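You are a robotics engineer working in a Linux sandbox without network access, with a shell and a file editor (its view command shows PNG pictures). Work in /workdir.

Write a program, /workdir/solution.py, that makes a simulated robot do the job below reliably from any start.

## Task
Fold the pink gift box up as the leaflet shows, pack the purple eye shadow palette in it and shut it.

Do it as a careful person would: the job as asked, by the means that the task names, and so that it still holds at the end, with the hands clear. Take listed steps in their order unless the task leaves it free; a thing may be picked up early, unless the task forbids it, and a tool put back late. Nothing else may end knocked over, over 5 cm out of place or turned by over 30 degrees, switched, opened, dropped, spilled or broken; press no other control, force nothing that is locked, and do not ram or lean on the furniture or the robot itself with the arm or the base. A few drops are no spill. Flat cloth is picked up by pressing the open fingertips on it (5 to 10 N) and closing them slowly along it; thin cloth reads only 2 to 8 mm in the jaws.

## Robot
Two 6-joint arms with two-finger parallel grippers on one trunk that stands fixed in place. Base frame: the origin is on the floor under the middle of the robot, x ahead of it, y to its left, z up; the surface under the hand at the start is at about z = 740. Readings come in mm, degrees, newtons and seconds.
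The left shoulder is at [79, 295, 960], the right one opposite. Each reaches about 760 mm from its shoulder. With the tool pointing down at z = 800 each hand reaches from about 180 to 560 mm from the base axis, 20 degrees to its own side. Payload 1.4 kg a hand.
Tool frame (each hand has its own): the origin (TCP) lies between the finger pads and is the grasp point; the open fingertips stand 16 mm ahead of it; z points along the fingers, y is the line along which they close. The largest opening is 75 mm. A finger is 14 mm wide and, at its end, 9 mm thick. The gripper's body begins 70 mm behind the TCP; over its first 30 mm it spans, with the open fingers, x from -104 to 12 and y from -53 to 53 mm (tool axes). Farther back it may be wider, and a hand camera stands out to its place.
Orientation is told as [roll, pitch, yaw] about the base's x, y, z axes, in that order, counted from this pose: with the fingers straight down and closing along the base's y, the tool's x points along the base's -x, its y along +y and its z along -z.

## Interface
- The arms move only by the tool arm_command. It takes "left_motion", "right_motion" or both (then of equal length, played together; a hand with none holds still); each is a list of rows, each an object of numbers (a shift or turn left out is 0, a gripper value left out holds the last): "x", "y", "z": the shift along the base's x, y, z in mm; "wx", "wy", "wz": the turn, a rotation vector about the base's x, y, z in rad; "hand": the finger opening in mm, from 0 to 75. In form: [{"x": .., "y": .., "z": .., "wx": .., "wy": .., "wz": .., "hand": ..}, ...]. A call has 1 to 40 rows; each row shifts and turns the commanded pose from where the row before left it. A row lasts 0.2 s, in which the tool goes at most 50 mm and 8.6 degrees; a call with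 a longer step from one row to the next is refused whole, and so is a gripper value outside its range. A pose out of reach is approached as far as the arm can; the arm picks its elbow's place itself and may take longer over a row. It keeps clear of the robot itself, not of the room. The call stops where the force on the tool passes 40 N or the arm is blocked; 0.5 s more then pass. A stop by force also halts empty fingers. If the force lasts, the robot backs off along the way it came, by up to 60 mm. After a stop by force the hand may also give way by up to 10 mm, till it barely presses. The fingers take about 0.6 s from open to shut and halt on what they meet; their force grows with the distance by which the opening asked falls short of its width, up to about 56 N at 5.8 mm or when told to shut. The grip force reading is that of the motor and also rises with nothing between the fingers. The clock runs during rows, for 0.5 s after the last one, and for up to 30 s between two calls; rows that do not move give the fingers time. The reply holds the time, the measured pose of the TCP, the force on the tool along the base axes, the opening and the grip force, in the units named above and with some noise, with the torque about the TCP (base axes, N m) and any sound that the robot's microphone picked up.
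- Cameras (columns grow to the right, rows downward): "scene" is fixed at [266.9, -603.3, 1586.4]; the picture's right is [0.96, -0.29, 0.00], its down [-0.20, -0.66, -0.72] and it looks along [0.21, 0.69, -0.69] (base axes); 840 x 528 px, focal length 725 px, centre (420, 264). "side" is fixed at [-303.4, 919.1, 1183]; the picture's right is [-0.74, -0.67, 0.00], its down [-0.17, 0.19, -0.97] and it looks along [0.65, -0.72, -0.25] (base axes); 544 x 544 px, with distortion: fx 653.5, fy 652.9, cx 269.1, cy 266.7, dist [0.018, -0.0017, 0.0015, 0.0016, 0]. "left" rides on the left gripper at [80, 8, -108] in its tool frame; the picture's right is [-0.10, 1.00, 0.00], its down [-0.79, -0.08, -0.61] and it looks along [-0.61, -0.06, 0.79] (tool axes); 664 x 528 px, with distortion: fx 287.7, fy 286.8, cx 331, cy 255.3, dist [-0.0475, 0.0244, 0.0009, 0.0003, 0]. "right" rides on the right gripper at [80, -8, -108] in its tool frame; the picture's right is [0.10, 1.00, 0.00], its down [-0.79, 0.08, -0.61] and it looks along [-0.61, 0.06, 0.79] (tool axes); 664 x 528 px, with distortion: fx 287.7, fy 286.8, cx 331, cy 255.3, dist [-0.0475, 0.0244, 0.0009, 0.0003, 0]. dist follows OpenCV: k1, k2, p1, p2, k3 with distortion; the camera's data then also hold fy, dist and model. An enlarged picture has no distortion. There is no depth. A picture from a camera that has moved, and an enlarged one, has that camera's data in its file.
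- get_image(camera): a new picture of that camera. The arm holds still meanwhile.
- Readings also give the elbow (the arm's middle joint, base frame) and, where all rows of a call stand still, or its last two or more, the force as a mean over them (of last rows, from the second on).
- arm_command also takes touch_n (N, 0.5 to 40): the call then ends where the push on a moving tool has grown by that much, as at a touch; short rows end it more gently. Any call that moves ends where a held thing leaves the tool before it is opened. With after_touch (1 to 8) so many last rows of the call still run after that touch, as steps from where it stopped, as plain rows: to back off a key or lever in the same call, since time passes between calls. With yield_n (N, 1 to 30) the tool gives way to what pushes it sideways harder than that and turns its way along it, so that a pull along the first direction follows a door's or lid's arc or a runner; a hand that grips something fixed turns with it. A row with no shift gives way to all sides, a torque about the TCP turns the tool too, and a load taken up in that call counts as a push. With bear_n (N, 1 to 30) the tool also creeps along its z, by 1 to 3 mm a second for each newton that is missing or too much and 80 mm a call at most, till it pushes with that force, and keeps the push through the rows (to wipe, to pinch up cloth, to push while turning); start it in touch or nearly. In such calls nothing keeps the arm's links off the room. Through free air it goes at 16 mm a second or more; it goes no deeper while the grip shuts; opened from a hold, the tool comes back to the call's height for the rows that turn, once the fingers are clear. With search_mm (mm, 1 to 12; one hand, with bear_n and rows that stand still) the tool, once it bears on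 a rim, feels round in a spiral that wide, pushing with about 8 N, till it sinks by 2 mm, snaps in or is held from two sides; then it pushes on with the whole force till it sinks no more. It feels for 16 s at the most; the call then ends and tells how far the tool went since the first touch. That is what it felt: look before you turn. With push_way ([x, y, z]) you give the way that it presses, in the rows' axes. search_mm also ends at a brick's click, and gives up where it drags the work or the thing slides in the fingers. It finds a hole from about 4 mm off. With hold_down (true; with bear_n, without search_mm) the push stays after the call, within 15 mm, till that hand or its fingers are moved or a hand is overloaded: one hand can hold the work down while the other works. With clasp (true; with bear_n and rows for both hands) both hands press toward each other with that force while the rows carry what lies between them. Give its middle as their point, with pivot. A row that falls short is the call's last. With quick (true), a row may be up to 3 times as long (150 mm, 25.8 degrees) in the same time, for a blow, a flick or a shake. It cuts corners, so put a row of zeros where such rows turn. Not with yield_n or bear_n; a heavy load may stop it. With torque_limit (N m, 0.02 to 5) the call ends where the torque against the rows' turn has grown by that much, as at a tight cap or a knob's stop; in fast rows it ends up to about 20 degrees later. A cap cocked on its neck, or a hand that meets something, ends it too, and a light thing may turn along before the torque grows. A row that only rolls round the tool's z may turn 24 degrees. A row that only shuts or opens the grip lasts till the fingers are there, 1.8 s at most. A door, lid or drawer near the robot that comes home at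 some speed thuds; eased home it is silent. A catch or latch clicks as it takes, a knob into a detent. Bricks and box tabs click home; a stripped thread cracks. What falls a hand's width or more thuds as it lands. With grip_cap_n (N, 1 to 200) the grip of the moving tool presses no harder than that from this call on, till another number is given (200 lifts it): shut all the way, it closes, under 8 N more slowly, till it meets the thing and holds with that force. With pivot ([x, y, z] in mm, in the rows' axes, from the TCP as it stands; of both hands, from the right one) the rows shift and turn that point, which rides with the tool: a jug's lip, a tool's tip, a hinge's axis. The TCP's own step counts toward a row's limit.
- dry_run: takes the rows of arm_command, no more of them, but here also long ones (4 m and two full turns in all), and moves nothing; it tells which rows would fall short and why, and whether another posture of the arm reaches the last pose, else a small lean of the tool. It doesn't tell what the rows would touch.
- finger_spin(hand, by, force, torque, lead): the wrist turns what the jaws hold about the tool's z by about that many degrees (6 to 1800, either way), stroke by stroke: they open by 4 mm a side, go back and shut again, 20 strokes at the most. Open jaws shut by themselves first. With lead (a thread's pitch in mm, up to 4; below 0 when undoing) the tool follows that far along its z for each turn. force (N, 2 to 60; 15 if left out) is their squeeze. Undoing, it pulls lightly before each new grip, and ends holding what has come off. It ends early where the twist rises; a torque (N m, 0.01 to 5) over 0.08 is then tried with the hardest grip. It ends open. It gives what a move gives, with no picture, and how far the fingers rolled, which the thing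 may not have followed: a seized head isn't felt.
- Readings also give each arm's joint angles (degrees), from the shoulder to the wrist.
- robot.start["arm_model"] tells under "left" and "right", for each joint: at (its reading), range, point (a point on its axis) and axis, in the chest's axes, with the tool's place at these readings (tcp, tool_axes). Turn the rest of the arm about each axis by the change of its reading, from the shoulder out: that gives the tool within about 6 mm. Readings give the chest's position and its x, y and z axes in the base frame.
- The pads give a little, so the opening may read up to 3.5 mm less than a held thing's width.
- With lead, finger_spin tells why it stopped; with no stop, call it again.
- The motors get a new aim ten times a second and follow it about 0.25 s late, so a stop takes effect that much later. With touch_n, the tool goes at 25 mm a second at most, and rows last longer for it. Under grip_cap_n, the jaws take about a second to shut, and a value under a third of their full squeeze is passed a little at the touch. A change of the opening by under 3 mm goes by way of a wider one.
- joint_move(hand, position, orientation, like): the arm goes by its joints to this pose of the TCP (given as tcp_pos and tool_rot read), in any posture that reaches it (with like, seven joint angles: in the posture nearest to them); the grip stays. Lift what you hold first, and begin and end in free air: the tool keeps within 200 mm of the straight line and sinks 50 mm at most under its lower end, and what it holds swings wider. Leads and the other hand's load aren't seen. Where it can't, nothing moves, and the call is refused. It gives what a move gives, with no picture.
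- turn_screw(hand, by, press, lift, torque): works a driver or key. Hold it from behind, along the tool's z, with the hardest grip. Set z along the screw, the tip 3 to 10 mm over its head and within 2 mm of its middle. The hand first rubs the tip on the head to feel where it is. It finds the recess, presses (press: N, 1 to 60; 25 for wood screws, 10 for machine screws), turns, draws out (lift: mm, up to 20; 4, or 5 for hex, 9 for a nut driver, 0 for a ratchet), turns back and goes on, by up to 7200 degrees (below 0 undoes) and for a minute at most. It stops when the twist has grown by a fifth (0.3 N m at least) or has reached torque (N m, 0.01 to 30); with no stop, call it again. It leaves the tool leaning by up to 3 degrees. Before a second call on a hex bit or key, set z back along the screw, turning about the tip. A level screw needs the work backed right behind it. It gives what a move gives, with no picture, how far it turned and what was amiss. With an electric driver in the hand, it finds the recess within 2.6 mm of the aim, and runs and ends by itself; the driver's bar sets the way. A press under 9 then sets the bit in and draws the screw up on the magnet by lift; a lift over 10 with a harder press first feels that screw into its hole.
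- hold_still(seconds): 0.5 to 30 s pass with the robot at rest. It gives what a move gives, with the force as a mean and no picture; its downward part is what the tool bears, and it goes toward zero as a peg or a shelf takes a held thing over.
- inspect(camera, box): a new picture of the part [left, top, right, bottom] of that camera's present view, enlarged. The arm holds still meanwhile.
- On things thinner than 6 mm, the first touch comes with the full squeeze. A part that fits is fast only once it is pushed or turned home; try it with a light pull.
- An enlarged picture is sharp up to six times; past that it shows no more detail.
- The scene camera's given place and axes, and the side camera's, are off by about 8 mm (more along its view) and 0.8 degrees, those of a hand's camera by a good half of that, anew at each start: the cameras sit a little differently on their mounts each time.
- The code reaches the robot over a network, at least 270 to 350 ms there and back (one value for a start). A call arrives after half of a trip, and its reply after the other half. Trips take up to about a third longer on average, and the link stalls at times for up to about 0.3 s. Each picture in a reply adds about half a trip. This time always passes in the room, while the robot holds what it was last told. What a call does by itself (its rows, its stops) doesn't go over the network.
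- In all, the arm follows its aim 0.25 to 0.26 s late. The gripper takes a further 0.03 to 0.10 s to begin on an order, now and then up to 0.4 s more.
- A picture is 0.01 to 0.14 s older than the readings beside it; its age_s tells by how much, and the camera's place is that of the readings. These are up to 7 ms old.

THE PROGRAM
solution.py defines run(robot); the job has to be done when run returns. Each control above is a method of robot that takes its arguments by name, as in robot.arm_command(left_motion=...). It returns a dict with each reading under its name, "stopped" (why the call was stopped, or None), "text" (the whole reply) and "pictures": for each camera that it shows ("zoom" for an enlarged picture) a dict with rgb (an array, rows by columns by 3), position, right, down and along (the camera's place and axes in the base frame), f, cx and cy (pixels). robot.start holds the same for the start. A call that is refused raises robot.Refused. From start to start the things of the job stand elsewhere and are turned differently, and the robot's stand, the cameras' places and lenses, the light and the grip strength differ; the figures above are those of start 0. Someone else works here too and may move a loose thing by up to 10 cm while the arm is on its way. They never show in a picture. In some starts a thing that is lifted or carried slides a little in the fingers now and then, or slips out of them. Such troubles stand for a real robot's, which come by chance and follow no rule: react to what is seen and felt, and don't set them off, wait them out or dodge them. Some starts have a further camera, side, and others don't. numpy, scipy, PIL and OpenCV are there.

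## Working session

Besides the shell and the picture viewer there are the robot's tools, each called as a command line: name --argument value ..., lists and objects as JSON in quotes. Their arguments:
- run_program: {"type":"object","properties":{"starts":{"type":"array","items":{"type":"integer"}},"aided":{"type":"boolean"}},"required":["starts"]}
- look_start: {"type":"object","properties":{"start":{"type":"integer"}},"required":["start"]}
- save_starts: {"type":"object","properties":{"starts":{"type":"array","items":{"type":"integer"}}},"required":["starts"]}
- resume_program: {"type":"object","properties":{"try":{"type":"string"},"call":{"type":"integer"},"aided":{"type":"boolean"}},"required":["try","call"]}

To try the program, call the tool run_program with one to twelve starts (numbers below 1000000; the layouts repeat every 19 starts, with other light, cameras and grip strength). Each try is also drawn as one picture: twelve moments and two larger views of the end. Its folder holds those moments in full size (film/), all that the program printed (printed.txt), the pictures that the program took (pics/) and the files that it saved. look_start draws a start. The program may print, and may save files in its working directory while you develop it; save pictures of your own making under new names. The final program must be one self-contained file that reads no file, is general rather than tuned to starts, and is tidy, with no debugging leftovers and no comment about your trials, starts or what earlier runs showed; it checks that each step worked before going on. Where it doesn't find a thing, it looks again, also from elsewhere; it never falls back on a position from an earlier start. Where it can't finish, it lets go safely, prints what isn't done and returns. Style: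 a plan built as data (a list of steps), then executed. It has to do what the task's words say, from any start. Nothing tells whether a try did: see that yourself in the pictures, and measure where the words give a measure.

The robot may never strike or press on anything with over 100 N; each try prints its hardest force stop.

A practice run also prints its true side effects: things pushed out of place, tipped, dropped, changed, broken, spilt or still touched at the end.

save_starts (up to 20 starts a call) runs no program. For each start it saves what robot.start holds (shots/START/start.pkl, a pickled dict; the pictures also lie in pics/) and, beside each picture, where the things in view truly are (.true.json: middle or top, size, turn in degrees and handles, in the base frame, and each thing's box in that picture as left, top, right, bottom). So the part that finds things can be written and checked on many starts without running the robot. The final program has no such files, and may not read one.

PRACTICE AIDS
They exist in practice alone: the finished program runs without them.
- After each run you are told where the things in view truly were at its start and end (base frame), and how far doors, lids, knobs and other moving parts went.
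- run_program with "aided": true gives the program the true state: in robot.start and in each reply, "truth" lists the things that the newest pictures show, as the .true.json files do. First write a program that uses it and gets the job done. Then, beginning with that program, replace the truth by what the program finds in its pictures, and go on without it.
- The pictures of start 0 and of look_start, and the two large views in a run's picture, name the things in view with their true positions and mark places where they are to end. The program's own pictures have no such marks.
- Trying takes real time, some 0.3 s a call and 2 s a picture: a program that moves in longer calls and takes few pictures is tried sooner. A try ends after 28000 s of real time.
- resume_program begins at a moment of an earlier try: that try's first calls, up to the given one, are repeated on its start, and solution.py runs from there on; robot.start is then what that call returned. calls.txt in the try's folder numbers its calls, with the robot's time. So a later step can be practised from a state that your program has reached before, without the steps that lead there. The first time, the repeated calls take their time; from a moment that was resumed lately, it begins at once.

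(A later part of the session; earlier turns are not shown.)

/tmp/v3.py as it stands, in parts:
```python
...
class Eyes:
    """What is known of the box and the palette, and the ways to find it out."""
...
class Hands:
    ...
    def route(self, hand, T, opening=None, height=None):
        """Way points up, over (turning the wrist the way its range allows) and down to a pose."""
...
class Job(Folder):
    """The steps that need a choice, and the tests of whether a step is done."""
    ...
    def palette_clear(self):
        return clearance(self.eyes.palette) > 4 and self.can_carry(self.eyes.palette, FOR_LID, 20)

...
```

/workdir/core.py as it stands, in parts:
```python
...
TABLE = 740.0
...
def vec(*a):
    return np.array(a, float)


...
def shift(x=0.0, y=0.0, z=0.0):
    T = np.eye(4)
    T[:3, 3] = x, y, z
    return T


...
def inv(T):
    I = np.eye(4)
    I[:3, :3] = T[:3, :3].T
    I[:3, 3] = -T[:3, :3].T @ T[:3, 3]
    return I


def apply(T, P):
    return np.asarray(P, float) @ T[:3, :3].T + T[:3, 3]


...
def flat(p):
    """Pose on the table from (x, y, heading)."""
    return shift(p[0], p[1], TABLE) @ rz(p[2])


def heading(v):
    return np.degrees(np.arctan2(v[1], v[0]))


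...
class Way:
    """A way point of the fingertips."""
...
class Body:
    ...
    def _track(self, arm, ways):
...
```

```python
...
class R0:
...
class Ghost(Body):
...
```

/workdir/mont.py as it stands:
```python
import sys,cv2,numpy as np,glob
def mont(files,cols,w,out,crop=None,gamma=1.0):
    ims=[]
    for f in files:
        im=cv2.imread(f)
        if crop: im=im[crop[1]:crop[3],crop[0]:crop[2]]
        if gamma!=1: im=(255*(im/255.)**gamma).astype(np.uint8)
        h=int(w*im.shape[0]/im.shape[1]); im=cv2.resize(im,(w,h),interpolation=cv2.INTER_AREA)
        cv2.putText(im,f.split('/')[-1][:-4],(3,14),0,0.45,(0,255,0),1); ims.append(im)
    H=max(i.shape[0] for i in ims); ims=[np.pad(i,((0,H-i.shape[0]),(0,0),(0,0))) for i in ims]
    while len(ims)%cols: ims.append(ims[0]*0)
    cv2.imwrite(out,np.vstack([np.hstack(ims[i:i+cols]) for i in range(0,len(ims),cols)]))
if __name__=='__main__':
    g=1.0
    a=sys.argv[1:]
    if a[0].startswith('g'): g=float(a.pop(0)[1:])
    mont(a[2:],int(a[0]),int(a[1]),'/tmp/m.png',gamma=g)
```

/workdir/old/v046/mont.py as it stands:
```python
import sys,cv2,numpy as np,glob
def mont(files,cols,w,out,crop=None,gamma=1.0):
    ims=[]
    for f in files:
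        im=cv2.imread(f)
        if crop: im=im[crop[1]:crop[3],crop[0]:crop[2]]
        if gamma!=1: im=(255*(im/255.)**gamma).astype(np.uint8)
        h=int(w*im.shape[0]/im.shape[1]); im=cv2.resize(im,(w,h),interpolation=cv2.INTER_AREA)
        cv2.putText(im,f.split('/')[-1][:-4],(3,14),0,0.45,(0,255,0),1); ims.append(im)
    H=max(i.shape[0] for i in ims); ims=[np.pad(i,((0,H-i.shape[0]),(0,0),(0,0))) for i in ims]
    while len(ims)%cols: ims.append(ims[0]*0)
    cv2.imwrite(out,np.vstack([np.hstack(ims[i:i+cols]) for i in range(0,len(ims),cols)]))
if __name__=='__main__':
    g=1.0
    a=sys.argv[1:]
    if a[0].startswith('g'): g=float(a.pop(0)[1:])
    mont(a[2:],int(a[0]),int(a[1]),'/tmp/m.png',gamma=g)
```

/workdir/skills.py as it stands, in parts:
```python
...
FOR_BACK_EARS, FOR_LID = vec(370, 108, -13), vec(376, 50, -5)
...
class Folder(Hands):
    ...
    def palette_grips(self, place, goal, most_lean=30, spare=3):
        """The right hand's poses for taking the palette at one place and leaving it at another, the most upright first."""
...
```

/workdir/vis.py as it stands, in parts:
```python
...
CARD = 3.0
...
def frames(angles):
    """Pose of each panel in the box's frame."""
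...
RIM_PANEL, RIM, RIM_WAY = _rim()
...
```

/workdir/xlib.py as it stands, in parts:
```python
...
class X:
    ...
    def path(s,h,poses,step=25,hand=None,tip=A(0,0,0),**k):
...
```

```bash
cd /workdir && cat core.py && cat dev.py
```

```text
from collections import namedtuple
from contextlib import suppress
from itertools import product

import cv2
import numpy as np
from scipy.optimize import least_squares
from scipy.spatial.transform import Rotation

HANDS = ("left", "right")
TABLE = 740.0
CENTRE = np.array([350.0, 145.0])


def vec(*a):
    return np.array(a, float)


def first(items):
    return items[0]


def sind(deg):
    return np.sin(np.radians(deg))


def cosd(deg):
    return np.cos(np.radians(deg))


def wrap(deg):
    return (deg + 180) % 360 - 180


def ramp(value, low, high):
    return np.clip((value - low) / (high - low), 0, 1)


def shift(x=0.0, y=0.0, z=0.0):
    T = np.eye(4)
    T[:3, 3] = x, y, z
    return T


def _turn(i, j, deg):
    T = np.eye(4)
    c, s = np.cos(np.radians(deg)), np.sin(np.radians(deg))
    T[i, i], T[i, j], T[j, i], T[j, j] = c, -s, s, c
    return T


def rx(deg):
    return _turn(1, 2, deg)


def ry(deg):
    return _turn(2, 0, deg)


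def rz(deg):
    return _turn(0, 1, deg)


def twist(x):
    """Pose from a shift (mm) and a rotation vector (degrees)."""
    T = shift(*x[:3])
    T[:3, :3] = cv2.Rodrigues(np.radians(np.array(x[3:6], float)))[0]
    return T


def untwist(T):
    return np.r_[T[:3, 3], np.degrees(Rotation.from_matrix(T[:3, :3]).as_rotvec())]


def inv(T):
    I = np.eye(4)
    I[:3, :3] = T[:3, :3].T
    I[:3, 3] = -T[:3, :3].T @ T[:3, 3]
    return I


def apply(T, P):
    return np.asarray(P, float) @ T[:3, :3].T + T[:3, 3]


def gap(A, B):
    """Shift and turn, in the common outer frame, that lead from pose A to pose B."""
    return np.r_[B[:3, 3] - A[:3, 3], untwist(B @ inv(A))[3:]]


def blend(A, B, u):
    d = gap(A, B) * u
    T = twist(np.r_[0, 0, 0, d[3:]]) @ A
    T[:3, 3] = A[:3, 3] + d[:3]
    return T


def flat(p):
    """Pose on the table from (x, y, heading)."""
    return shift(p[0], p[1], TABLE) @ rz(p[2])


def heading(v):
    return np.degrees(np.arctan2(v[1], v[0]))


DOWN = ry(180)
TIP = shift(z=16)
PRESS = vec(0, 0, -1, 0, 0, 0)
LINKS = (20.0, 264.0, 252.2, 74.0)
ELBOW_BEND = 13.76
WRIST_TO_TIP = shift(44, 0, 166.3) @ TIP
Q_LOW, Q_HIGH = vec(-148, -88, 18, -88, -88, -118), vec(148, 118, 175, 88, 88, 118)
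HAND_BALLS = np.array([(-44, 0, -140, 72), (-26, 0, -70, 50)])
STAND = (170, 895)
STIFFNESS = np.radians(vec(80, 80, 80, 10, 10, 10))
STICTION = vec(0.1, 0.3, 0.2, 0.2, 0.15, 0.15)
CAL_MEAN = np.r_[np.zeros(18), 0.05, 0.05, 0.15, 0.5, 0.5, 0.5, 0]
CAL_SPREAD = np.r_[2, 2, 2, 4, 3, 4, 4, 4, 7, .5, .5, .5, 10, 10, 5, 1, 1, .5, .01, .08, .1, .2, .2, .01, 3]


class Arm:
    def __init__(self, hand, start):
        self.hand, self.sign = hand, (-1 if hand == "left" else 1)
        self.root = shift(60, -300 * self.sign, 960)
        self.cal = CAL_MEAN.copy()
        along, right = vec(-0.609, 0.06 * self.sign, 0.791), vec(0.0975 * self.sign, 0.995, 0)
        along /= np.linalg.norm(along)
        right -= along * (right @ along)
        right /= np.linalg.norm(right)
        self.mount = shift(80, -8 * self.sign, -124)
        self.mount[:3, :3] = np.array([right, np.cross(along, right), along]).T
        self.read(start)
        self.aim_q = self.q.copy()
        self.bias = np.zeros(6)
        self.drag = np.zeros(6)
        self.goal, self.push = self.pose(), np.zeros(6)
        self.opening, self.lost = self.width, False

    def read(self, reply):
        h, j = self.hand, reply[self.hand + "_joint angles"]
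        self.q = vec(self.sign * j[0], j[1], j[3], j[4], self.sign * (j[5] - 90), self.sign * j[6])
        r = reply[h + "_tool_rot"]
        q = self.solve(shift(*reply[h + "_tcp_pos"]) @ rz(r[2]) @ ry(r[1]) @ rx(r[0]) @ DOWN @ TIP)
        if q is not None and np.abs(q - self.q).max() < 0.5:
            self.q = (self.q + q) / 2
        self.width = reply[h + "_grip_width"]

    def resync(self):
        self.aim_q, self.drag = self.q.copy(), np.zeros(6)
        self.goal, self.push, self.opening, self.lost = self.pose(), np.zeros(6), -9, True

    def trim(self, share):
        """In free air the readings show what the motors aim at: corrects the reckoned aim by a share of its error."""
        self.aim_q = self.aim_q + share * (self.q + self.drag + self.bias - self.aim_q)

    def recalibrate(self, cal):
        q = self.plan(self.goal, self.push)[0]
        self.cal = cal
        self.goal = self.true_pose(q, self.levers(q)[1])

    def chain(self, q):
        steps = (rz(q[0]), shift(LINKS[0]) @ ry(q[1]), shift(z=LINKS[1]) @ ry(q[2] - ELBOW_BEND),
                 shift(z=LINKS[2]) @ ry(q[3] + ELBOW_BEND), shift(z=LINKS[3]) @ rx(q[4]), rz(q[5]), WRIST_TO_TIP)
        frames = [self.root]
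        for step in steps:
            frames.append(frames[-1] @ step)
        return np.array(frames[1:])

    def solve(self, T):
        w = (inv(self.root) @ T @ inv(WRIST_TO_TIP))[:3, 3]
        bearing = heading(w)
        M = (rz(-bearing) @ T)[:3, :3]
        pitch = np.arctan2(M[0, 2], M[2, 2]) % (2 * np.pi)
        r, z = np.hypot(w[0], w[1]) - LINKS[0] - LINKS[3] * np.sin(pitch), w[2] - LINKS[3] * np.cos(pitch)
        c = (r * r + z * z - LINKS[1] ** 2 - LINKS[2] ** 2) / (2 * LINKS[1] * LINKS[2])
        if abs(c) > 1:
            return None
        elbow = np.arccos(c)
        shoulder = np.arctan2(r, z) - np.arctan2(LINKS[2] * np.sin(elbow), LINKS[1] + LINKS[2] * c)
        q = np.degrees(vec(0, shoulder, elbow, pitch - shoulder - elbow, -np.arcsin(M[1, 2]), np.arctan2(M[1, 0], M[1, 1])))
        return q + vec(bearing, 0, ELBOW_BEND, -ELBOW_BEND, 0, 0)

    def levers(self, q):
        """Joint torques (N m) for each newton at the fingertips, and those of the arm's weight."""
        C = self.chain(q)
        P, axes = C[:, :3, 3], C[np.arange(6), :3, [2, 1, 1, 1, 0, 2]]
        centres = np.array([(P[1] + P[2]) / 2, (P[2] + P[3]) / 2, (P[3] + P[4]) / 2, P[4], P[4] + 70 * axes[5]])
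        weights = -9.81 * np.triu(np.ones((6, 6)))[:, 1:] * vec(1.2, 1.0, 0.45, 0.4, 0.6)
        arm = (weights[:, :, None] * (centres[None] - P[:6, None])).sum(1)
        return np.c_[np.cross(axes, P[6] - P[:6]), axes] / 1000, (axes[:, 0] * arm[:, 1] - axes[:, 1] * arm[:, 0]) / 1000

    def _slip(self, cal):
        return self.root @ twist(cal[12:18]) @ inv(self.root)

    def true_pose(self, q, torque, cal=None):
        cal = self.cal if cal is None else cal
        return self._slip(cal) @ self.chain(q + cal[:6] + cal[18:24] * torque)[6] @ shift(z=cal[24])

    def pose(self):
        return self.true_pose(self.q, self.strain())

    def strain(self):
        return self.levers(self.q)[1] - self.load()

    def load(self):
        """Joint torques with which the arm pushes on things."""
        lag = self.aim_q - self.bias - self.q
        return (lag - np.clip(lag, -STICTION, STICTION)) * STIFFNESS

    def camera(self, cal=None):
        cal = self.cal if cal is None else cal
        return shift(z=-cal[24]) @ self.mount @ twist(cal[6:12])

    def plan(self, T, push):
        """Motor angles at which the fingertips truly are at T, and the aim that makes them push so."""
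        q = self.solve(inv(self._slip(self.cal)) @ T @ shift(z=-self.cal[24]))
        if q is None:
            return None, None
        J, weight = self.levers(q)
        q = q - self.cal[:6] - self.cal[18:24] * (weight - J @ push)
        return q, q + J @ push / STIFFNESS

    def margin(self, T, push=np.zeros(6)):
        q = self.plan(T, push)[1]
        if q is None:
            return -99
        x, _, z = apply(T, HAND_BALLS[:, :3]).T
        room = np.hypot(np.maximum(x - STAND[0], 0), np.maximum(z - STAND[1], 0)) - HAND_BALLS[:, 3]
        x, _, z = apply(T, self.mount[:3, 3])
        return min((q - Q_LOW).min(), (Q_HIGH - q).min(), room.min() + 4, max(x - 160, z - 960))

    def row(self, before, after):
        d = gap(self.chain(before)[6] @ inv(TIP), self.chain(after)[6] @ inv(TIP))
        return dict(zip(("x", "y", "z", "wx", "wy", "wz"), map(float, np.r_[d[:3], np.radians(d[3:])])))


class Trouble(Exception):
    pass


class Way:
    """A way point of the fingertips."""
    def __init__(self, T, push=(0, 0, 0), opening=None, speed=60, at=None, moment=(0, 0, 0), time=0):
        lever = np.zeros(3) if at is None else at - T[:3, 3]
        self.push = np.array(push, float) if len(push) == 6 else np.r_[push, np.cross(lever, push) + moment]
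        self.T, self.opening, self.speed, self.time = T, opening, speed, time


class Body:
    def __init__(self, robot):
        self.robot = robot
        self.arms = {h: Arm(h, robot.start) for h in HANDS}
        self.reply = robot.start
        self.clicks = 0

    def take(self, reply):
        self.reply = reply
        self.clicks += str(reply.get("heard")).count("click")
        for arm in self.arms.values():
            arm.read(reply)

    def _track(self, arm, ways):
        out, T, push, opening = [], arm.goal, arm.push, None
        for way in ways:
            d = gap(T, way.T)
            n = int(np.ceil(max(1, np.linalg.norm(d[:3]) / (0.2 * way.speed), np.linalg.norm(d[3:]) / min(7, 0.07 * way.speed),
                                np.linalg.norm((way.push - push)[:3]) / 2.5, way.time / 0.2) - 1e-6))
            for u in np.arange(1, n + 1) / n:
                width = way.opening if opening is None or way.opening is None else opening + u * (way.opening - opening)
                out.append((blend(T, way.T, u), push + u * (way.push - push), width))
            T, push, opening = way.T, way.push, way.opening
        return out

    def _rows(self, arm, track):
        rows, states = [], []
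        last_q, aim, drag, opening = arm.plan(arm.goal, arm.push)[0], arm.aim_q, arm.drag, arm.opening
        for T, push, width in track:
            q, want = arm.plan(T, push)
            if q is None or (want < Q_LOW - 2).any() or (want > Q_HIGH - 1).any():
                raise Trouble("the %s arm cannot reach %s" % (arm.hand, T[:3, 3].round()))
            drag = np.clip(drag + (q - last_q), -STICTION, STICTION)
            want = want + drag + arm.bias
            row = arm.row(aim, want)
            if width is not None and (abs(width - opening) >= 3 or (width in (0, 75) and width != opening)):
                row["hand"] = opening = float(np.clip(width, 0, 75))
            rows.append(row)
            states.append((T, push, opening, want, drag))
            last_q, aim = q, want
        return rows, states

    def move(self, cap=None, **ways):
        options = {} if cap is None else {"grip_cap_n": cap}
        tracks = {h: self._track(self.arms[h], w) for h, w in ways.items()}
        n = max(map(len, tracks.values()))
        plans = {h: self._rows(self.arms[h], t + t[-1:] * (n - len(t))) for h, t in tracks.items()}
        for i in range(0, n, 40):
            self.take(self.robot.arm_command(**{h + "_motion": rows[i:i + 40] for h, (rows, _) in plans.items()}, **options))
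            for h, (_, states) in plans.items():
                arm = self.arms[h]
                arm.goal, arm.push, arm.opening, arm.aim_q, arm.drag = states[min(i + 40, n) - 1]
            if self.reply["stopped"] or "short" in self.reply["text"]:
                for h in HANDS if self.reply["stopped"] else plans:
                    self.arms[h].resync()
                return False
        return True

    def allows(self, hand, ways):
        """Whether the arm can pass these way points without meeting the robot itself."""
        arm = self.arms[hand]
        aims = [arm.aim_q] + [arm.plan(way.T, way.push)[1] for way in ways]
        if any(q is None for q in aims):
            return False
        return "short" not in self.robot.dry_run(**{hand + "_motion": list(map(arm.row, aims, aims[1:]))[:40]})["text"]

    def wait(self, seconds):
        self.take(self.robot.hold_still(seconds=seconds))

    def free(self, cap=None, **ways):
        """A move that ends in free air, where an arm that was stopped finds its aim again."""
        done = self.move(cap, **ways)
        for h in ways:
            arm = self.arms[h]
            if done and arm.lost:
                arm.trim(1)
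                arm.goal, arm.lost = arm.pose(), False
        return done

    def settle(self, hand, within=1.0, tries=3):
        """In free air: bring the fingertips to their goal in spite of the joints' friction."""
        arm = self.arms[hand]
        for _ in range(tries):
            if np.linalg.norm(gap(arm.pose(), arm.goal)[:3]) < within:
                break
            miss = arm.plan(arm.goal, arm.push)[0] - arm.q
            keep, arm.bias = arm.bias, arm.bias + miss
            self.move(**{hand: [Way(arm.goal, arm.push)]})
            arm.bias = keep
from job import *
import pickle,time
np.set_printoptions(suppress=True,precision=1,linewidth=170)
SHORT={'pink gift box':'box','purple eye shadow palette':'pal','left side':'sideL','right side':'sideR','left front ear':'fearL','right front ear':'fearR','left back ear':'bearL','right back ear':'bearR','front wall':'front','wall top':'top','inner wall':'inner','back wall':'back','lid':'lid','lid flap':'flap','left lid wing':'wingL','right lid wing':'wingR','folded lilac t-shirt':'shirt'}
def _force(self):
    J = self.levers(self.q)[0][:, :3]; w = 1 / (STICTION * STIFFNESS + 0.03)
    return np.linalg.lstsq(J * w[:, None], (self.aim_q - self.bias - self.q) * STIFFNESS * w, rcond=None)[0]
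Arm.force=_force
class Spy:
    """wraps the robot and keeps the newest truth"""
    def __init__(s,robot): s._r=robot; s.start=robot.start; s.Refused=robot.Refused; s.T={}; s.clock=0; s.calls=0; s.states={}; s.log={}; s.job=None; s.looks=[]; s.pics=[]; s.note(robot.start)
    def note(s,r):
        s.clock=r.get('clock',s.clock)
        for t in r.get('truth',[])[::-1]:
            n=SHORT.get(t['name']) or SHORT.get(t['name'].replace('pink gift box ',''))
            if n: s.T[n]=dict(t,at=s.clock)
    def __getattr__(s,n):
        def f(**k):
            r=getattr(s._r,n)(**k); s.note(r); s.calls+=1; s.log[s.calls]=(n,{a:b for a,b in r.items() if a not in('pictures','truth')},{m:t['now'] for m,t in s.T.items() if 'now' in t and t['at']==s.clock})
            extra=[l[:130] for l in r['text'].split('\n') if l and not l.startswith(('left_','right_','chest','clock')) and 'joints allow' not in l and 'stops so far' not in l and 'held thing' not in l] if n=='arm_command' else 0
            if extra: say('   NOTE',s.calls,extra)
            return r
        return f
    def snap(s):
        j=s.job; s.states[s.calls]=pickle.dumps(({h:j.arms[h].__dict__ for h in HANDS},{k:v for k,v in j.eyes.__dict__.items() if k not in('body','robot','arms','views')},s.T,{k:v for k,v in j.__dict__.items() if k not in('body','eyes','arms')},j.body.clicks))
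    def box(s,n='box'): b=s.T[n]; return vec(*b['centre'][:2],b['yaw'])
    def ang(s,*ns): return ' '.join('%s=%s%s'%(n,s.T[n]['now'] if n in s.T else None,'' if n in s.T and s.T[n]['at']==s.clock else '?') for n in ns)
LINES=[]
def say(*a): LINES.append(' '.join(map(str,a))); (ECHO and print(*a))
ECHO=False
def unflat(T): return vec(T[0,3],T[1,3],heading(T[:2,0]))
def pack(v): return (cv2.imencode('.jpg',v.rgb,[1,94,cv2.IMWRITE_JPEG_SAMPLING_FACTOR,cv2.IMWRITE_JPEG_SAMPLING_FACTOR_444])[1],v.f,v.c,v.pose)
class Watch(Eyes):
    """the real eyes, with a record of what they saw"""
    W=np.eye(4)
    def calibrate(s,*a):
        r=super().calibrate(*a)
        if 'box' in s.robot.T: s.W=flat(s.box)@inv(flat(s.robot.box()))
        return r
    def true(s,n='box'): return unflat(s.W@flat(s.robot.box(n))) if n in s.robot.T else np.full(3,np.nan)
    def record(s,kind,views,**k):
        r=s.robot; r.looks.append(dict(kind=kind,call=r.calls,views=[pack(v) for v in views],box=s.true(),palette=s.true('pal'),angles={n:r.T[n]['now'] for n in HINGES if n in r.T},before=(s.box,dict(s.angles)),moved=set(s.moved),**k))
    def view(s,camera):
        v=super().view(camera)
        if not s.__dict__.get('surveying'): s.record(camera,[v])
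        return v
    def show(s,tag,views,fit):
        s.record('fit',views,fit=fit); r=s.robot; q,place,angles=fit; t={n:r.T[n]['now'] for n in HINGES if n in r.T}
        d=place-s.true(); d[2]=wrap(d[2])
        bad=['%s %.0f/%.0f'%(n,angles[n],t.get(n,np.nan)) for n in HINGES if n in s.moved or abs(angles[n]-t.get(n,angles[n]))>6]
        say('   FIT',r.calls,'t=%d'%r.clock,'q %.2f'%q,place.round(),'err',d.round(1),', '.join(bad))
class Dev(Job):
    aborts=(); offset=0; drops=()
    def travel(s,hand,T,opening=None,height=None):
        if height and s.drops and s.eyes.angles['back']>10:
            d,s.drops=s.drops[0],s.drops[1:]; B=s.eyes.base()
            super().travel(hand,B@shift(d[0],d[1])@rz(d[2])@inv(B)@T,opening,height)
            s.go(hand,Way(s.arms[hand].goal,opening=66,time=.6),cap=200); s.go(hand,Way(shift(z=30)@s.arms[hand].goal)); s.go(hand,Way(s.arms[hand].goal,opening=0,time=.8))
            r=s.body.robot; say('DROP',d,'->',unflat(inv(flat(r.box()))@flat(r.box('pal'))).round(),r.T['pal']['centre'][2]); raise Trouble('drop')
        super().travel(hand,T,opening,height)
    def lid_pusher(s,hand,opening):
        push=super().lid_pusher(hand,opening); d=shift(*s.hinge('back')[:3,0]*s.offset*(opening>0))
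        def f(*a,**k): w=push(*a,**k); w.T=d@w.T; return w
        return f
    def measure_arms(s):
        s.eyes.surveying=True
        try: super().measure_arms()
        finally: s.eyes.surveying=False
    def look(s,palette=False):
        super().look(palette); e=s.eyes
        if not s.measured: say('   BLANK',e.box.round(),'err',(e.box-e.true()).round())
        if palette: say('   PAL',e.palette.round(),'true',e.true('pal').round(),s.body.robot.T.get('pal',{}).get('centre',[0]*3)[2])
    def show(s,tag,hand=None,H=None,*names):
        r=s.body.robot
        if tag=='LOOK': return r.snap()
        if tag=='left':
            seen=TableView(s.eyes.view('right'),s.eyes.angles['back']>30).find_palette(s.eyes.box); return say('   LEFT',r.calls,None if seen is None else seen.round(),'true',s.eyes.true('pal').round(),r.T['pal']['centre'][2])
        if isinstance(hand,str) and hand=='lid':
            B=s.eyes.W@flat(r.box()); H1=B@shift(0,56.6,FACE)@rz(90); tilt=lambda h:heading(-(H1[:3,:3].T@s.arms[h].pose()[:3,2])[::-2])
            say('  ',r.calls,tag,*['%s %s t%.0f F%s'%(h[0],(inv(H1)@s.arms[h].pose())[:3,3].round(),tilt(h),(H[:3,:3].T@s.arms[h].force()).round()) for h in HANDS],r.ang('back','lid','flap'),'slid',unflat(inv(H)@H1)[[0,2]].round(),'z',r.T['box']['centre'][2],'pal',unflat(inv(flat(r.box()))@flat(r.box('pal')))[:2].round())
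            if s.aborts and s.aborts[0]==tag: s.aborts=s.aborts[1:]; s.offset=0; raise Trouble('practice abort')
            return
        if not(isinstance(hand,str) and hand in HANDS): return say(r.calls,tag,hand,*([H,*names] if H is not None else []))
        a=s.arms[hand]; T=inv(H)@a.pose()
        say('  ',r.calls,tag,T[:3,3].round(),'tilt %.0f'%np.degrees(np.arcsin(T[0,2])),'F',(H[:3,:3].T@a.force()).round(),'w %.1f g %.0f'%(a.width,s.body.reply[hand+'_grasp_force']),r.ang(*names+(('top','front') if 'inner' in names else ())).replace('fear','f').replace('side','s'))
def session(f,eyes_class=None):
    def run(robot):
        robot=Spy(robot); body=Body(robot); eyes=(eyes_class or Watch)(body); robot.job=job=Dev(body,eyes)
        if robot.start['clock']>0:
            name,call=open('/workdir/resume.txt').read().split(); robot.calls=int(call)
            robot.states={k:v for k,v in pickle.load(open('/workdir/runs/%s/states.pkl'%name,'rb')).items() if k<=robot.calls}
            a,e,T,j,body.clicks=pickle.loads(robot.states[robot.calls]); eyes.__dict__.update(e); job.__dict__.update(j); robot.T={**T,**robot.T}
            robot.start=dict(robot.start,pictures=pickle.load(open('/workdir/runs/%s/lens.pkl'%name,'rb')))
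            for h in HANDS:
                arm=body.arms[h]; q=arm.q.copy(); arm.__dict__.update(a[h])
                if np.abs(q-arm.q).max()>.5: say('replay differs',h,q-arm.q); arm.read(robot.start); arm.resync()
        pickle.dump({h:{k:v for k,v in p.items() if k!='rgb'} for h,p in robot.start['pictures'].items()},open('lens.pkl','wb'))
        try: f(job)
        except Trouble as e: print('TROUBLE',e)
        except Exception:
            import traceback; print(traceback.format_exc()[-900:])
        finally:
            for n,x in(('states',robot.states),('log',robot.log),('looks',robot.looks)): pickle.dump(x,open(n+'.pkl','wb'))
            open('say.txt','w').write('\n'.join(LINES)+'\n')
    return run
```

```bash
cd /workdir && cat /tmp/l2.py; cat ghost.py; sed -n 1,75p vis.py; ls runs/061_start215 | head; cat runs/061_start215/printed.txt; sed -n 1,5p runs/061_start215/calls.txt
```

```text
import sys; sys.path.insert(0,'/workdir')
import dev; from dev import *; from lab import Lab
dev.ECHO=True
class T2(Watch):
    def tell(s):
        s.robot.hold_still(seconds=.5); r=s.robot; s.box=r.box()+s.noise(); s.angles={n:r.T[n]['now'] for n in HINGES}; s.palette=r.box('pal')
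    noise=staticmethod(lambda:0)
    def find_box(s):
        s.tell(); say('   LOOK t=%d'%s.robot.clock,s.robot.box().round(),'tilt %.0f'%s.robot.T['box']['tilt'],' '.join('%s=%.0f'%(n,s.angles[n]) for n in ('front','top','inner','back','lid','wingR','wingL','flap'))); return True
    def find_palette(s): return True
TRAY=dict(sideL=89.4,sideR=89.4,fearL=89.5,fearR=89.5,bearL=89.4,bearR=89.4,front=89.5,top=90,inner=90)
def lab(box,ang={},pal=(440,-157,33),err=0,seed=0,**k):
    sim=Lab(box,{**TRAY,**ang},**k); sim.place('pal',pal,749); sim.start=sim.reply(); robot=Spy(sim); body=Body(robot); rs=np.random.RandomState(seed)
    for a in body.arms.values():
        a.cal=np.zeros(25); a.cal[12:15]=rs.randn(3)*err; a.resync(); a.lost=False; a.opening=75
    job=Dev(body,T2(body)); robot.job=job; robot.snap=lambda:0; job.measured=True; job.eyes.tell(); job.rest(); return sim,job
if __name__=='__main__':
    sim,job=lab(FOR_LID); execute(job,PLAN[14:18])
"""kinematic rehearsal of the skills (development only)"""
from dev import *
ST=pickle.load(open('/workdir/shots/10/start.pkl','rb'))
class R0:
    start=ST; Refused=Trouble; calls=0
    class T0(dict):
        def __missing__(s,k): return {'now':0}
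    T=T0()
    def box(s): return vec(0,0,0)
    def dry_run(s,**k): return dict(text='')
class Ghost(Body):
    def move(s,cap=None,**ways):
        for h,w in ways.items():
            arm=s.arms[h]; _,st=s._rows(arm,s._track(arm,w))
            for T,_,_,want,_ in st:
                m=np.minimum(want-Q_LOW,Q_HIGH-want); k=m.argmin()
                if m[k]<s.least[0]: s.least=(m[k],h[0]+str(k+1))
            arm.goal,arm.push,arm.opening,arm.aim_q,arm.drag=st[-1]; arm.q=arm.plan(arm.goal,arm.push)[0]; arm.width=s.w
        return True
    def wait(s,t): pass
    def settle(s,*a,**k): pass
class G(Job):
    def travel(s,hand,T,opening=None):
        s.route(hand,T,opening); arm=s.arms[hand]; arm.goal=T; arm.push=np.zeros(6); arm.aim_q=arm.q=arm.plan(T,arm.push)[0]
        if arm.q is None: raise Trouble('x')
def rehearse(act,box,ang,w=56,pal=None,cal=None):
    b=Ghost(R0()); b.least=(99,''); b.w=w; e=Eyes(b); e.box=vec(*box); e.angles=ang; e.palette=pal; j=G(b,e)
    for h in HANDS:
        if cal: b.arms[h].cal=cal[h]
        b.arms[h].goal=REST[h]
    try: act(j)
    except Trouble as x: return -9,str(x)[:9]
    return b.least
def table(name,act,p,ang,xs=(-20,0,20),ys=(-25,0,25),yaws=(-10,0,10),**k):
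    print(name,p,'rows y',ys,'groups yaw',yaws,'cols x',xs)
    for dy in ys: print('  ',' | '.join(' '.join('%3.0f%-2s'%(lambda r:(r[0],r[1] if r[0]>-9 else '--'))(rehearse(act,p+vec(dx,dy,dw),ang,**k)) for dx in xs) for dw in yaws))
from core import *

CARD = 3.0
MIDDLE = vec(0, 45, 0)
LIGHT = vec(-0.15, 0.18, 0.6)


def _panels():
    """Each panel of the blank: its parent, a point and the direction of its crease, and its outline."""
    def whole(*half):
        return list(half) + [(-x, y) for x, y in half[::-1]]
    panels = {
        "base": (None, (0, 0), (1, 0), whole((76.5, -56.6), (76.5, 56.6))),
        "front": ("base", (0, -56.6), (-1, 0), whole((77.8, -99.7), (77.8, -60.5), (76.5, -56.6))),
        "top": ("front", (0, -99.7), (-1, 0), whole((74, -106.3), (74, -99.7))),
        "inner": ("top", (0, -106.3), (-1, 0), whole((70.7, -146.9), (74, -106.3))),
        "back": ("base", (0, 56.6), (1, 0), whole((76.5, 56.6), (76.5, 99.4))),
        "lid": ("back", (0, 99.4), (1, 0), whole((72.3, 99.4), (72.3, 202.5))),
        "flap": ("lid", (0, 202.5), (1, 0), whole((67, 202.5), (55.2, 236.7)))}
    for k, n in ((1, "R"), (-1, "L")):
        def mirror(*outline):
            return [(k * x, y) for x, y in outline][::k]
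        panels["side" + n] = "base", (k * 76.5, 0), (0, -k), mirror((76.5, -53.2), (119.5, -53.2), (119.5, 53.2), (76.5, 53.2))
        panels["fear" + n] = "side" + n, (0, -53.2), (-1, 0), mirror(
            (79.7, -108.8), (107.7, -108.8), (118, -89), (118, -53.2), (79.7, -53.2))
        panels["bear" + n] = "side" + n, (0, 53.2), (1, 0), mirror((79.7, 53.2), (118, 53.2), (118, 83), (107.3, 103.2), (79.7, 103.2))
        panels["wing" + n] = "lid", (k * 72, 0), (0, -k), mirror(
            (72, 105.5), (78, 106.5), (86.3, 112.3), (97, 125), (107, 143.7), (107, 181.8), (72, 195))
        panels["tab" + n] = "inner", (0, 0), (1, 0), mirror((26, -149.9), (58, -149.9), (59.5, -146.9), (24.5, -146.9))
    return panels


PANELS = _panels()
NAMES = list(PANELS)
HINGES = [n for n in NAMES[1:] if not n.startswith("tab")]
OUTLINES = [np.array(PANELS[n][3], float) for n in NAMES]
SLOTS = [np.array([(k * 24, -52), (k * 60.3, -52), (k * 60.3, -47.8), (k * 24, -47.8)]) for k in (1, -1)]
CORNERS = np.array([[(*outline[min(i, len(outline) - 1)], 0, 1) for i in range(7)] for outline in OUTLINES])
CENTRES = np.array([(*outline.mean(0), CARD / 2, 1) for outline in OUTLINES])


def frames(angles):
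    """Pose of each panel in the box's frame."""
    F = {None: np.eye(4)}
    for name, (parent, point, axis, _) in PANELS.items():
        F[name], angle = F[parent], angles.get(name, 0)
        if angle:
            T = rx(angle * axis[0]) if axis[0] else ry(angle * axis[1])
            pivot = vec(*point, CARD / 2)
            T[:3, 3] = pivot - T[:3, :3] @ pivot
            F[name] = F[parent] @ T
    return np.array([F[n] for n in NAMES])


def faces(F):
    """Shifts the panels' poses, given in a camera's frame, to the faces of the card that the camera sees."""
    inside = (F[:, :3, 2] * F[:, :3, 3]).sum(1) < -CARD / 2
    return np.where(inside[:, None, None], F @ shift(z=CARD), F)


def _bounds(outline):
    along = np.roll(outline, -1, 0) - outline
    out = np.c_[along[:, 1], -along[:, 0]] / np.linalg.norm(along, axis=1)[:, None]
    return out, (out * outline).sum(1) + 0.01


def _rim(step=4):
    """Points along all edges of the panels: panel, place and direction."""
    rows = []
    for i, outline in list(enumerate(OUTLINES)) + [(0, slot) for slot in SLOTS]:
        for a, b in zip(outline, np.roll(outline, -1, 0)):
            length = np.linalg.norm(b - a)
            n = max(1, round(length / step))
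            rows += [(i, *(a + u * (b - a)), 0, 1, *(b - a) / length, 0, 0) for u in (np.arange(n) + 0.5) / n]
    rows = np.array(rows)
calls.txt
film
film.png
pics
printed.txt
solution.py
Stopped, because it did not work in 4 tries. Not done: shut the lid.
1 4.0 s arm_command
2 8.4 s arm_command
3 8.7 s get_image
4 9.7 s dry_run
5 13.5 s arm_command
```

```bash
cd /workdir && grep -n "" runs/061_start215/calls.txt | sed -n '500,535p' | cut -c1-260; ls runs/061_start215/pics | sed -n '1,400p' | tr '\n' ' ' | cut -c1-3000
```

```text
500:500 1366.8 s arm_command
501:501 1372.0 s arm_command
502:502 1374.1 s arm_command
503:503 1376.5 s arm_command
504:504 1377.5 s arm_command
505:505 1378.8 s arm_command
506:506 1379.8 s arm_command
507:507 1383.9 s arm_command
508:508 1385.3 s arm_command
509:509 1386.7 s arm_command
510:510 1388.2 s arm_command
511:511 1390.6 s arm_command
512:512 1393.8 s arm_command
513:513 1395.2 s arm_command
514:514 1397.7 s arm_command
515:515 1400.5 s hold_still
516:516 1402.6 s arm_command
517:517 1404.3 s arm_command
518:518 1409.6 s arm_command
519:519 1413.7 s arm_command
520:520 1414.0 s inspect
521:521 1414.5 s inspect
522:522 1424.7 s arm_command
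523:523 1425.7 s arm_command
524:524 1426.7 s arm_command
525:525 1427.8 s arm_command
526:526 1432.2 s arm_command
527:527 1434.7 s arm_command
528:528 1440.0 s arm_command
529:529 1442.2 s arm_command
530:530 1444.6 s arm_command
531:531 1445.6 s arm_command
532:532 1446.6 s arm_command
533:533 1447.7 s arm_command
534:534 1451.8 s arm_command
535:535 1454.2 s arm_command
000_left.json 000_left.png 000_right.json 000_right.png 000_scene.json 000_scene.png 000_side.json 000_side.png 004_scene.json 004_scene.png 007_scene.json 007_scene.png 016_scene.json 016_scene.png 019_left.json 019_left.png 021_left.json 021_left.png 024_left.json 024_left.png 026_left.json 026_left.png 029_left.json 029_left.png 031_left.json 031_left.png 034_left.json 034_left.png 036_left.json 036_left.png 040_right.json 040_right.png 043_right.json 043_right.png 045_right.json 045_right.png 048_right.json 048_right.png 050_right.json 050_right.png 053_right.json 053_right.png 055_right.json 055_right.png 058_right.json 058_right.png 063_zoom.json 063_zoom.png 065_zoom.json 065_zoom.png 089_zoom.json 089_zoom.png 090_zoom.json 090_zoom.png 091_zoom.json 091_zoom.png 092_zoom.json 092_zoom.png 093_zoom.json 093_zoom.png 094_zoom.json 094_zoom.png 095_right.json 095_right.png 100_right.json 100_right.png 117_zoom.json 117_zoom.png 118_zoom.json 118_zoom.png 119_right.json 119_right.png 130_zoom.json 130_zoom.png 131_zoom.json 131_zoom.png 142_zoom.json 142_zoom.png 143_zoom.json 143_zoom.png 154_zoom.json 154_zoom.png 155_zoom.json 155_zoom.png 166_zoom.json 166_zoom.png 167_zoom.json 167_zoom.png 178_zoom.json 178_zoom.png 179_zoom.json 179_zoom.png 189_zoom.json 189_zoom.png 190_zoom.json 190_zoom.png 201_zoom.json 201_zoom.png 202_zoom.json 202_zoom.png 213_zoom.json 213_zoom.png 214_zoom.json 214_zoom.png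 226_zoom.json 226_zoom.png 227_zoom.json 227_zoom.png 238_zoom.json 238_zoom.png 239_zoom.json 239_zoom.png 250_zoom.json 250_zoom.png 251_zoom.json 251_zoom.png 263_zoom.json 263_zoom.png 264_zoom.json 264_zoom.png 278_zoom.json 278_zoom.png 279_zoom.json 279_zoom.png 290_zoom.json 290_zoom.png 291_zoom.json 291_zoom.png 301_zoom.json 301_zoom.png 302_zoom.json 302_zoom.png 312_zoom.json 312_zoom.png 313_zoom.json 313_zoom.png 327_zoom.json 327_zoom.png 328_zoom.json 328_zoom.png 340_zoom.json 340_zoom.png 341_zoom.json 341_zoom.png 354_zoom.json 354_zoom.png 355_zoom.json 355_zoom.png 377_zoom.json 377_zoom.png 378_zoom.json 378_zoom.png 389_zoom.json 389_zoom.png 390_zoom.json 390_zoom.png 406_zoom.json 406_zoom.png 407_zoom.json 407_zoom.png 416_zoom.json 416_zoom.png 417_zoom.json 417_zoom.png 431_zoom.json 431_zoom.png 432_zoom.json 432_zoom.png 442_zoom.json 442_zoom.png 443_zoom.json 443_zoom.png 455_zoom.json 455_zoom.png 456_zoom.json 456_zoom.png 467_zoom.json 467_zoom.png 468_zoom.json 468_zoom.png 478_zoom.json 478_zoom.png 479_zoom.json 479_zoom.png 494_zoom.json 494_zoom.png 495_zoom.json 495_zoom.png 504_zoom.json 504_zoom.png 505_zoom.json 505_zoom.png 506_zoom.json 506_zoom.png 507_zoom.json 507_zoom.png 508_right.json 508_right.png 513_right.json 513_right.png 527_zoom.json 527_zoom.png 528_zoom.json 528_zoom.png 529_right.json 529_right.png 550_zoom.json 550_zoom.png 551_zoom.json 551_zoom.png 578_zoom.json 578_zoom.png 579_zoom.json 579_zoom.png 603_zoom.json 603_zoom.png 604_zoom.json 604_zoom.png 627_zoom.json 627_z
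```

```bash
cd /workdir && export OMP_NUM_THREADS=1 && cat runs/061_start215/pics/513_right.json | head -c 700; echo; sed -n 75,100p vis.py; grep -n "PALETTE" track.py vis.py | head -5
cat > /tmp/rt.py <<'E'
import sys; sys.path.insert(0,'/workdir')
from ghost import *
from scipy.spatial import cKDTree
ANG=dict(sideL=89.4,sideR=89.4,fearL=89.5,fearR=89.5,bearL=89.4,bearR=89.4,front=89.5,top=90,inner=90,back=50,lid=3,wingL=90,wingR=90,flap=62)
def cloud(box,ang):
    return np.einsum("nij,nj->ni",(flat(box)@frames(ang))[RIM_PANEL],RIM)[:,:3]
g=lambda *r:np.array(list(product(*r)),float)
BODY=np.r_[g(np.linspace(-104,12,13),np.linspace(-53,53,11),(-86,-116)),g(np.linspace(55,100,4),(-30,-8,14),(-124+15,-124-10))]
PALP=g(np.linspace(-48,48,13),np.linspace(-27,27,7),(0,9,18))
def sweep(pal,box=FOR_LID,ang=ANG,via=None):
    b=Ghost(R0()); b.least=(99,''); b.w=54; e=Eyes(b); e.box=vec(*box); e.angles=ang; e.palette=pal; j=Job(b,e)
    take,leave=next(j.palette_grips(pal,e.box)); leave=shift(z=CARD)@leave
    arm=b.arms['right']; arm.goal=take
    ways=(via(j,leave) if via else j.route('right',shift(z=55)@leave,height=TABLE+62))+[Way(leave)]
    tree=cKDTree(cloud(e.box,ang)); rel=inv(take)@flat(pal); tr=[T for T,_,_ in b._track(arm,ways)]
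    dp=[tree.query(apply(T@rel,PALP))[0].min() for T in tr]; db=[tree.query(apply(T,BODY))[0].min() for T in tr]
    return min(dp),min(db),heading((leave@inv(take))[:2,0])
if __name__=='__main__':
    b=Ghost(R0()); j=Job(b,Eyes(b)); rs=np.random.RandomState(0); n=0
    while n<60:
        p=vec(rs.uniform(330,640),rs.uniform(-280,150),rs.uniform(0,180)); j.eyes.palette=p
        if not j.palette_clear(): continue
        n+=1; print(p.round(),np.round(sweep(p)))
E
python /tmp/rt.py
```

```text
{"position": [506.1, -220.4, 915.9], "right": [-0.9902, 0.1384, 0.0194], "down": [0.1208, 0.7786, 0.6158], "along": [0.0701, 0.612, -0.7877], "f": 287.7, "cx": 331.0, "cy": 255.3, "fy": 286.8, "dist": [-0.0475, 0.0244, 0.0009, 0.0003, 0], "model": "radial", "age_s": 0.026}
    rows = np.array(rows)
    return rows[:, 0].astype(int), rows[:, 1:5], rows[:, 5:]


BOUNDS = list(map(_bounds, OUTLINES))
RIM_PANEL, RIM, RIM_WAY = _rim()


def cast(F, rays):
    """Depth and number of the first panel on each ray; F holds the panels' poses in the camera's frame."""
    depth, panel = np.full(len(rays), np.inf), np.full(len(rays), -1)
    for i, (normals, offsets) in enumerate(BOUNDS):
        eye, ways = inv(F[i])[:3, 3], rays @ F[i, :3, :3]
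        t = -eye[2] / (ways[:, 2] + 1e-12)
        P = eye[:2] + t[:, None] * ways[:, :2]
        hit = (P @ normals.T < offsets).all(1) & (t > 0) & (t < depth)
        if i == 0:
            hit &= (np.abs(np.abs(P[:, 0]) - 42.15) > 18.15) | (np.abs(P[:, 1] + 49.9) > 2.1)
        depth[hit], panel[hit] = t[hit], i
    return depth, panel


def sample(layer, uv):
    return cv2.remap(layer, *np.moveaxis(np.float32(uv), -1, 0), cv2.INTER_LINEAR)


track.py:5:PALETTE = vec(48, 27, 18)
track.py:6:PALETTE_CORNERS = PALETTE * [(x, y, z) for x in (-1, 1) for y in (-1, 1) for z in (0, 1)]
track.py:184:        return silhouette(self.view, [apply(flat(place) @ shift(z=floor), PALETTE_CORNERS)])
track.py:188:        plan, found = from_above(self.view, self.purple - 0.5 * self.ground, TABLE + PALETTE[2]), []
track.py:190:            score, middle = summit(match(plan, apply(rz(yaw), [PALETTE_CORNERS[[0, 2, 6, 4]]])[..., :2], 20))
[ 357. -271.  150.] [14. 30. 25.]
[ 506. -272.  111.] [  12.   30. -116.]
[ 541. -125.   79.] [ 12.  35. -84.]
[ 546. -254.  120.] [  12.   30. -125.]
[ 538. -190.   23.] [ 12.  35. -28.]
[ 395. -211.  118.] [  14.   30. -123.]
[ 379. -233.  118.] [  14.   30. -123.]
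[ 373. -195.   66.] [ 13.  30. -71.]
[ 585. -238.  151.] [12. 40. 24.]
[ 342. -158.   22.] [ 14.  30. -27.]
[ 422. -229.   57.] [ 13.  30. -62.]
[ 458. -252.  125.] [  13.   30. -130.]
[ 506. -166.   94.] [ 12.  30. -99.]
[ 552. -156.   33.] [ 12.  35. -38.]
[ 512. -271.  149.] [12. 30. 26.]
[ 582. -110.  159.] [13. 40. 16.]
[555. -64. 172.] [12. 40.  3.]
[530. -98. 109.] [  12.   30. -114.]
[532. -94. 161.] [12. 35. 14.]
[ 521. -227.  153.] [12. 30. 22.]
[ 595. -275.   65.] [ 12.  30. 110.]
[ 556. -206.   94.] [ 12.  30. -99.]
[ 347. -194.    3.] [14. 30. -8.]
[ 576. -184.   62.] [  9.  40. -67.]
[ 482. -182.   46.] [ 12.  30. -51.]
[ 546. -118.   32.] [ 13.  35. -37.]
[ 338. -251.  122.] [  14.   30. -127.]
[ 412. -271.  137.] [13. 30. 38.]
[ 474. -161.  106.] [  12.   30. -111.]
[ 505. -201.   26.] [ 12.  30. -31.]
[ 361. -273.  167.] [14. 30.  8.]
[ 512. -252.   87.] [ 12.  30. -92.]
[ 522. -274.   63.] [ 12.  30. -68.]
[ 489. -184.   18.] [ 12.  30. -23.]
[ 371. -257.  131.] [14. 30. 44.]
[ 355. -241.  121.] [  14.   30. -126.]
[ 371. -256.   54.] [ 13.  30. -59.]
[ 546. -158.   68.] [ 12.  35. -73.]
[ 473. -261.  144.] [12. 30. 31.]
[ 554. -108.  163.] [11. 40. 12.]
[ 593. -266.  173.] [11. 40.  2.]
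[ 471. -140.   42.] [ 12.  30. -47.]
[ 520. -266.    3.] [12. 30. -8.]
[ 463. -251.   45.] [ 12.  30. -50.]
[ 399. -171.   24.] [ 13.  30. -29.]
[ 334. -230.  111.] [  14.   30. -116.]
[ 419. -176.  119.] [  13.   30. -124.]
[ 549. -102.   65.] [  8.  40. -70.]
[ 544. -255.  132.] [12. 30. 43.]
[ 352. -154.   27.] [ 13.  30. -32.]
[ 459. -224.  109.] [  13.   30. -114.]
[ 500. -162.  107.] [  12.   30. -112.]
[ 395. -230.  104.] [  13.   30. -109.]
[ 358. -182.   74.] [ 14.  30. -79.]
[ 615. -265.   31.] [ 12.  40. -36.]
[ 466. -247.  125.] [  13.   30. -130.]
[ 407. -263.   11.] [ 13.  30. -16.]
[ 418. -177.   93.] [ 13.  30. -98.]
[ 546. -136.   27.] [ 12.  35. -32.]
[ 349. -176.   78.] [ 14.  30. -83.]
```

```bash
cd /workdir && python mont.py 3 640 runs/061_start215/pics/{506_zoom,507_zoom,513_right,527_zoom,528_zoom,529_right}.png
```

```text
(no output)
```

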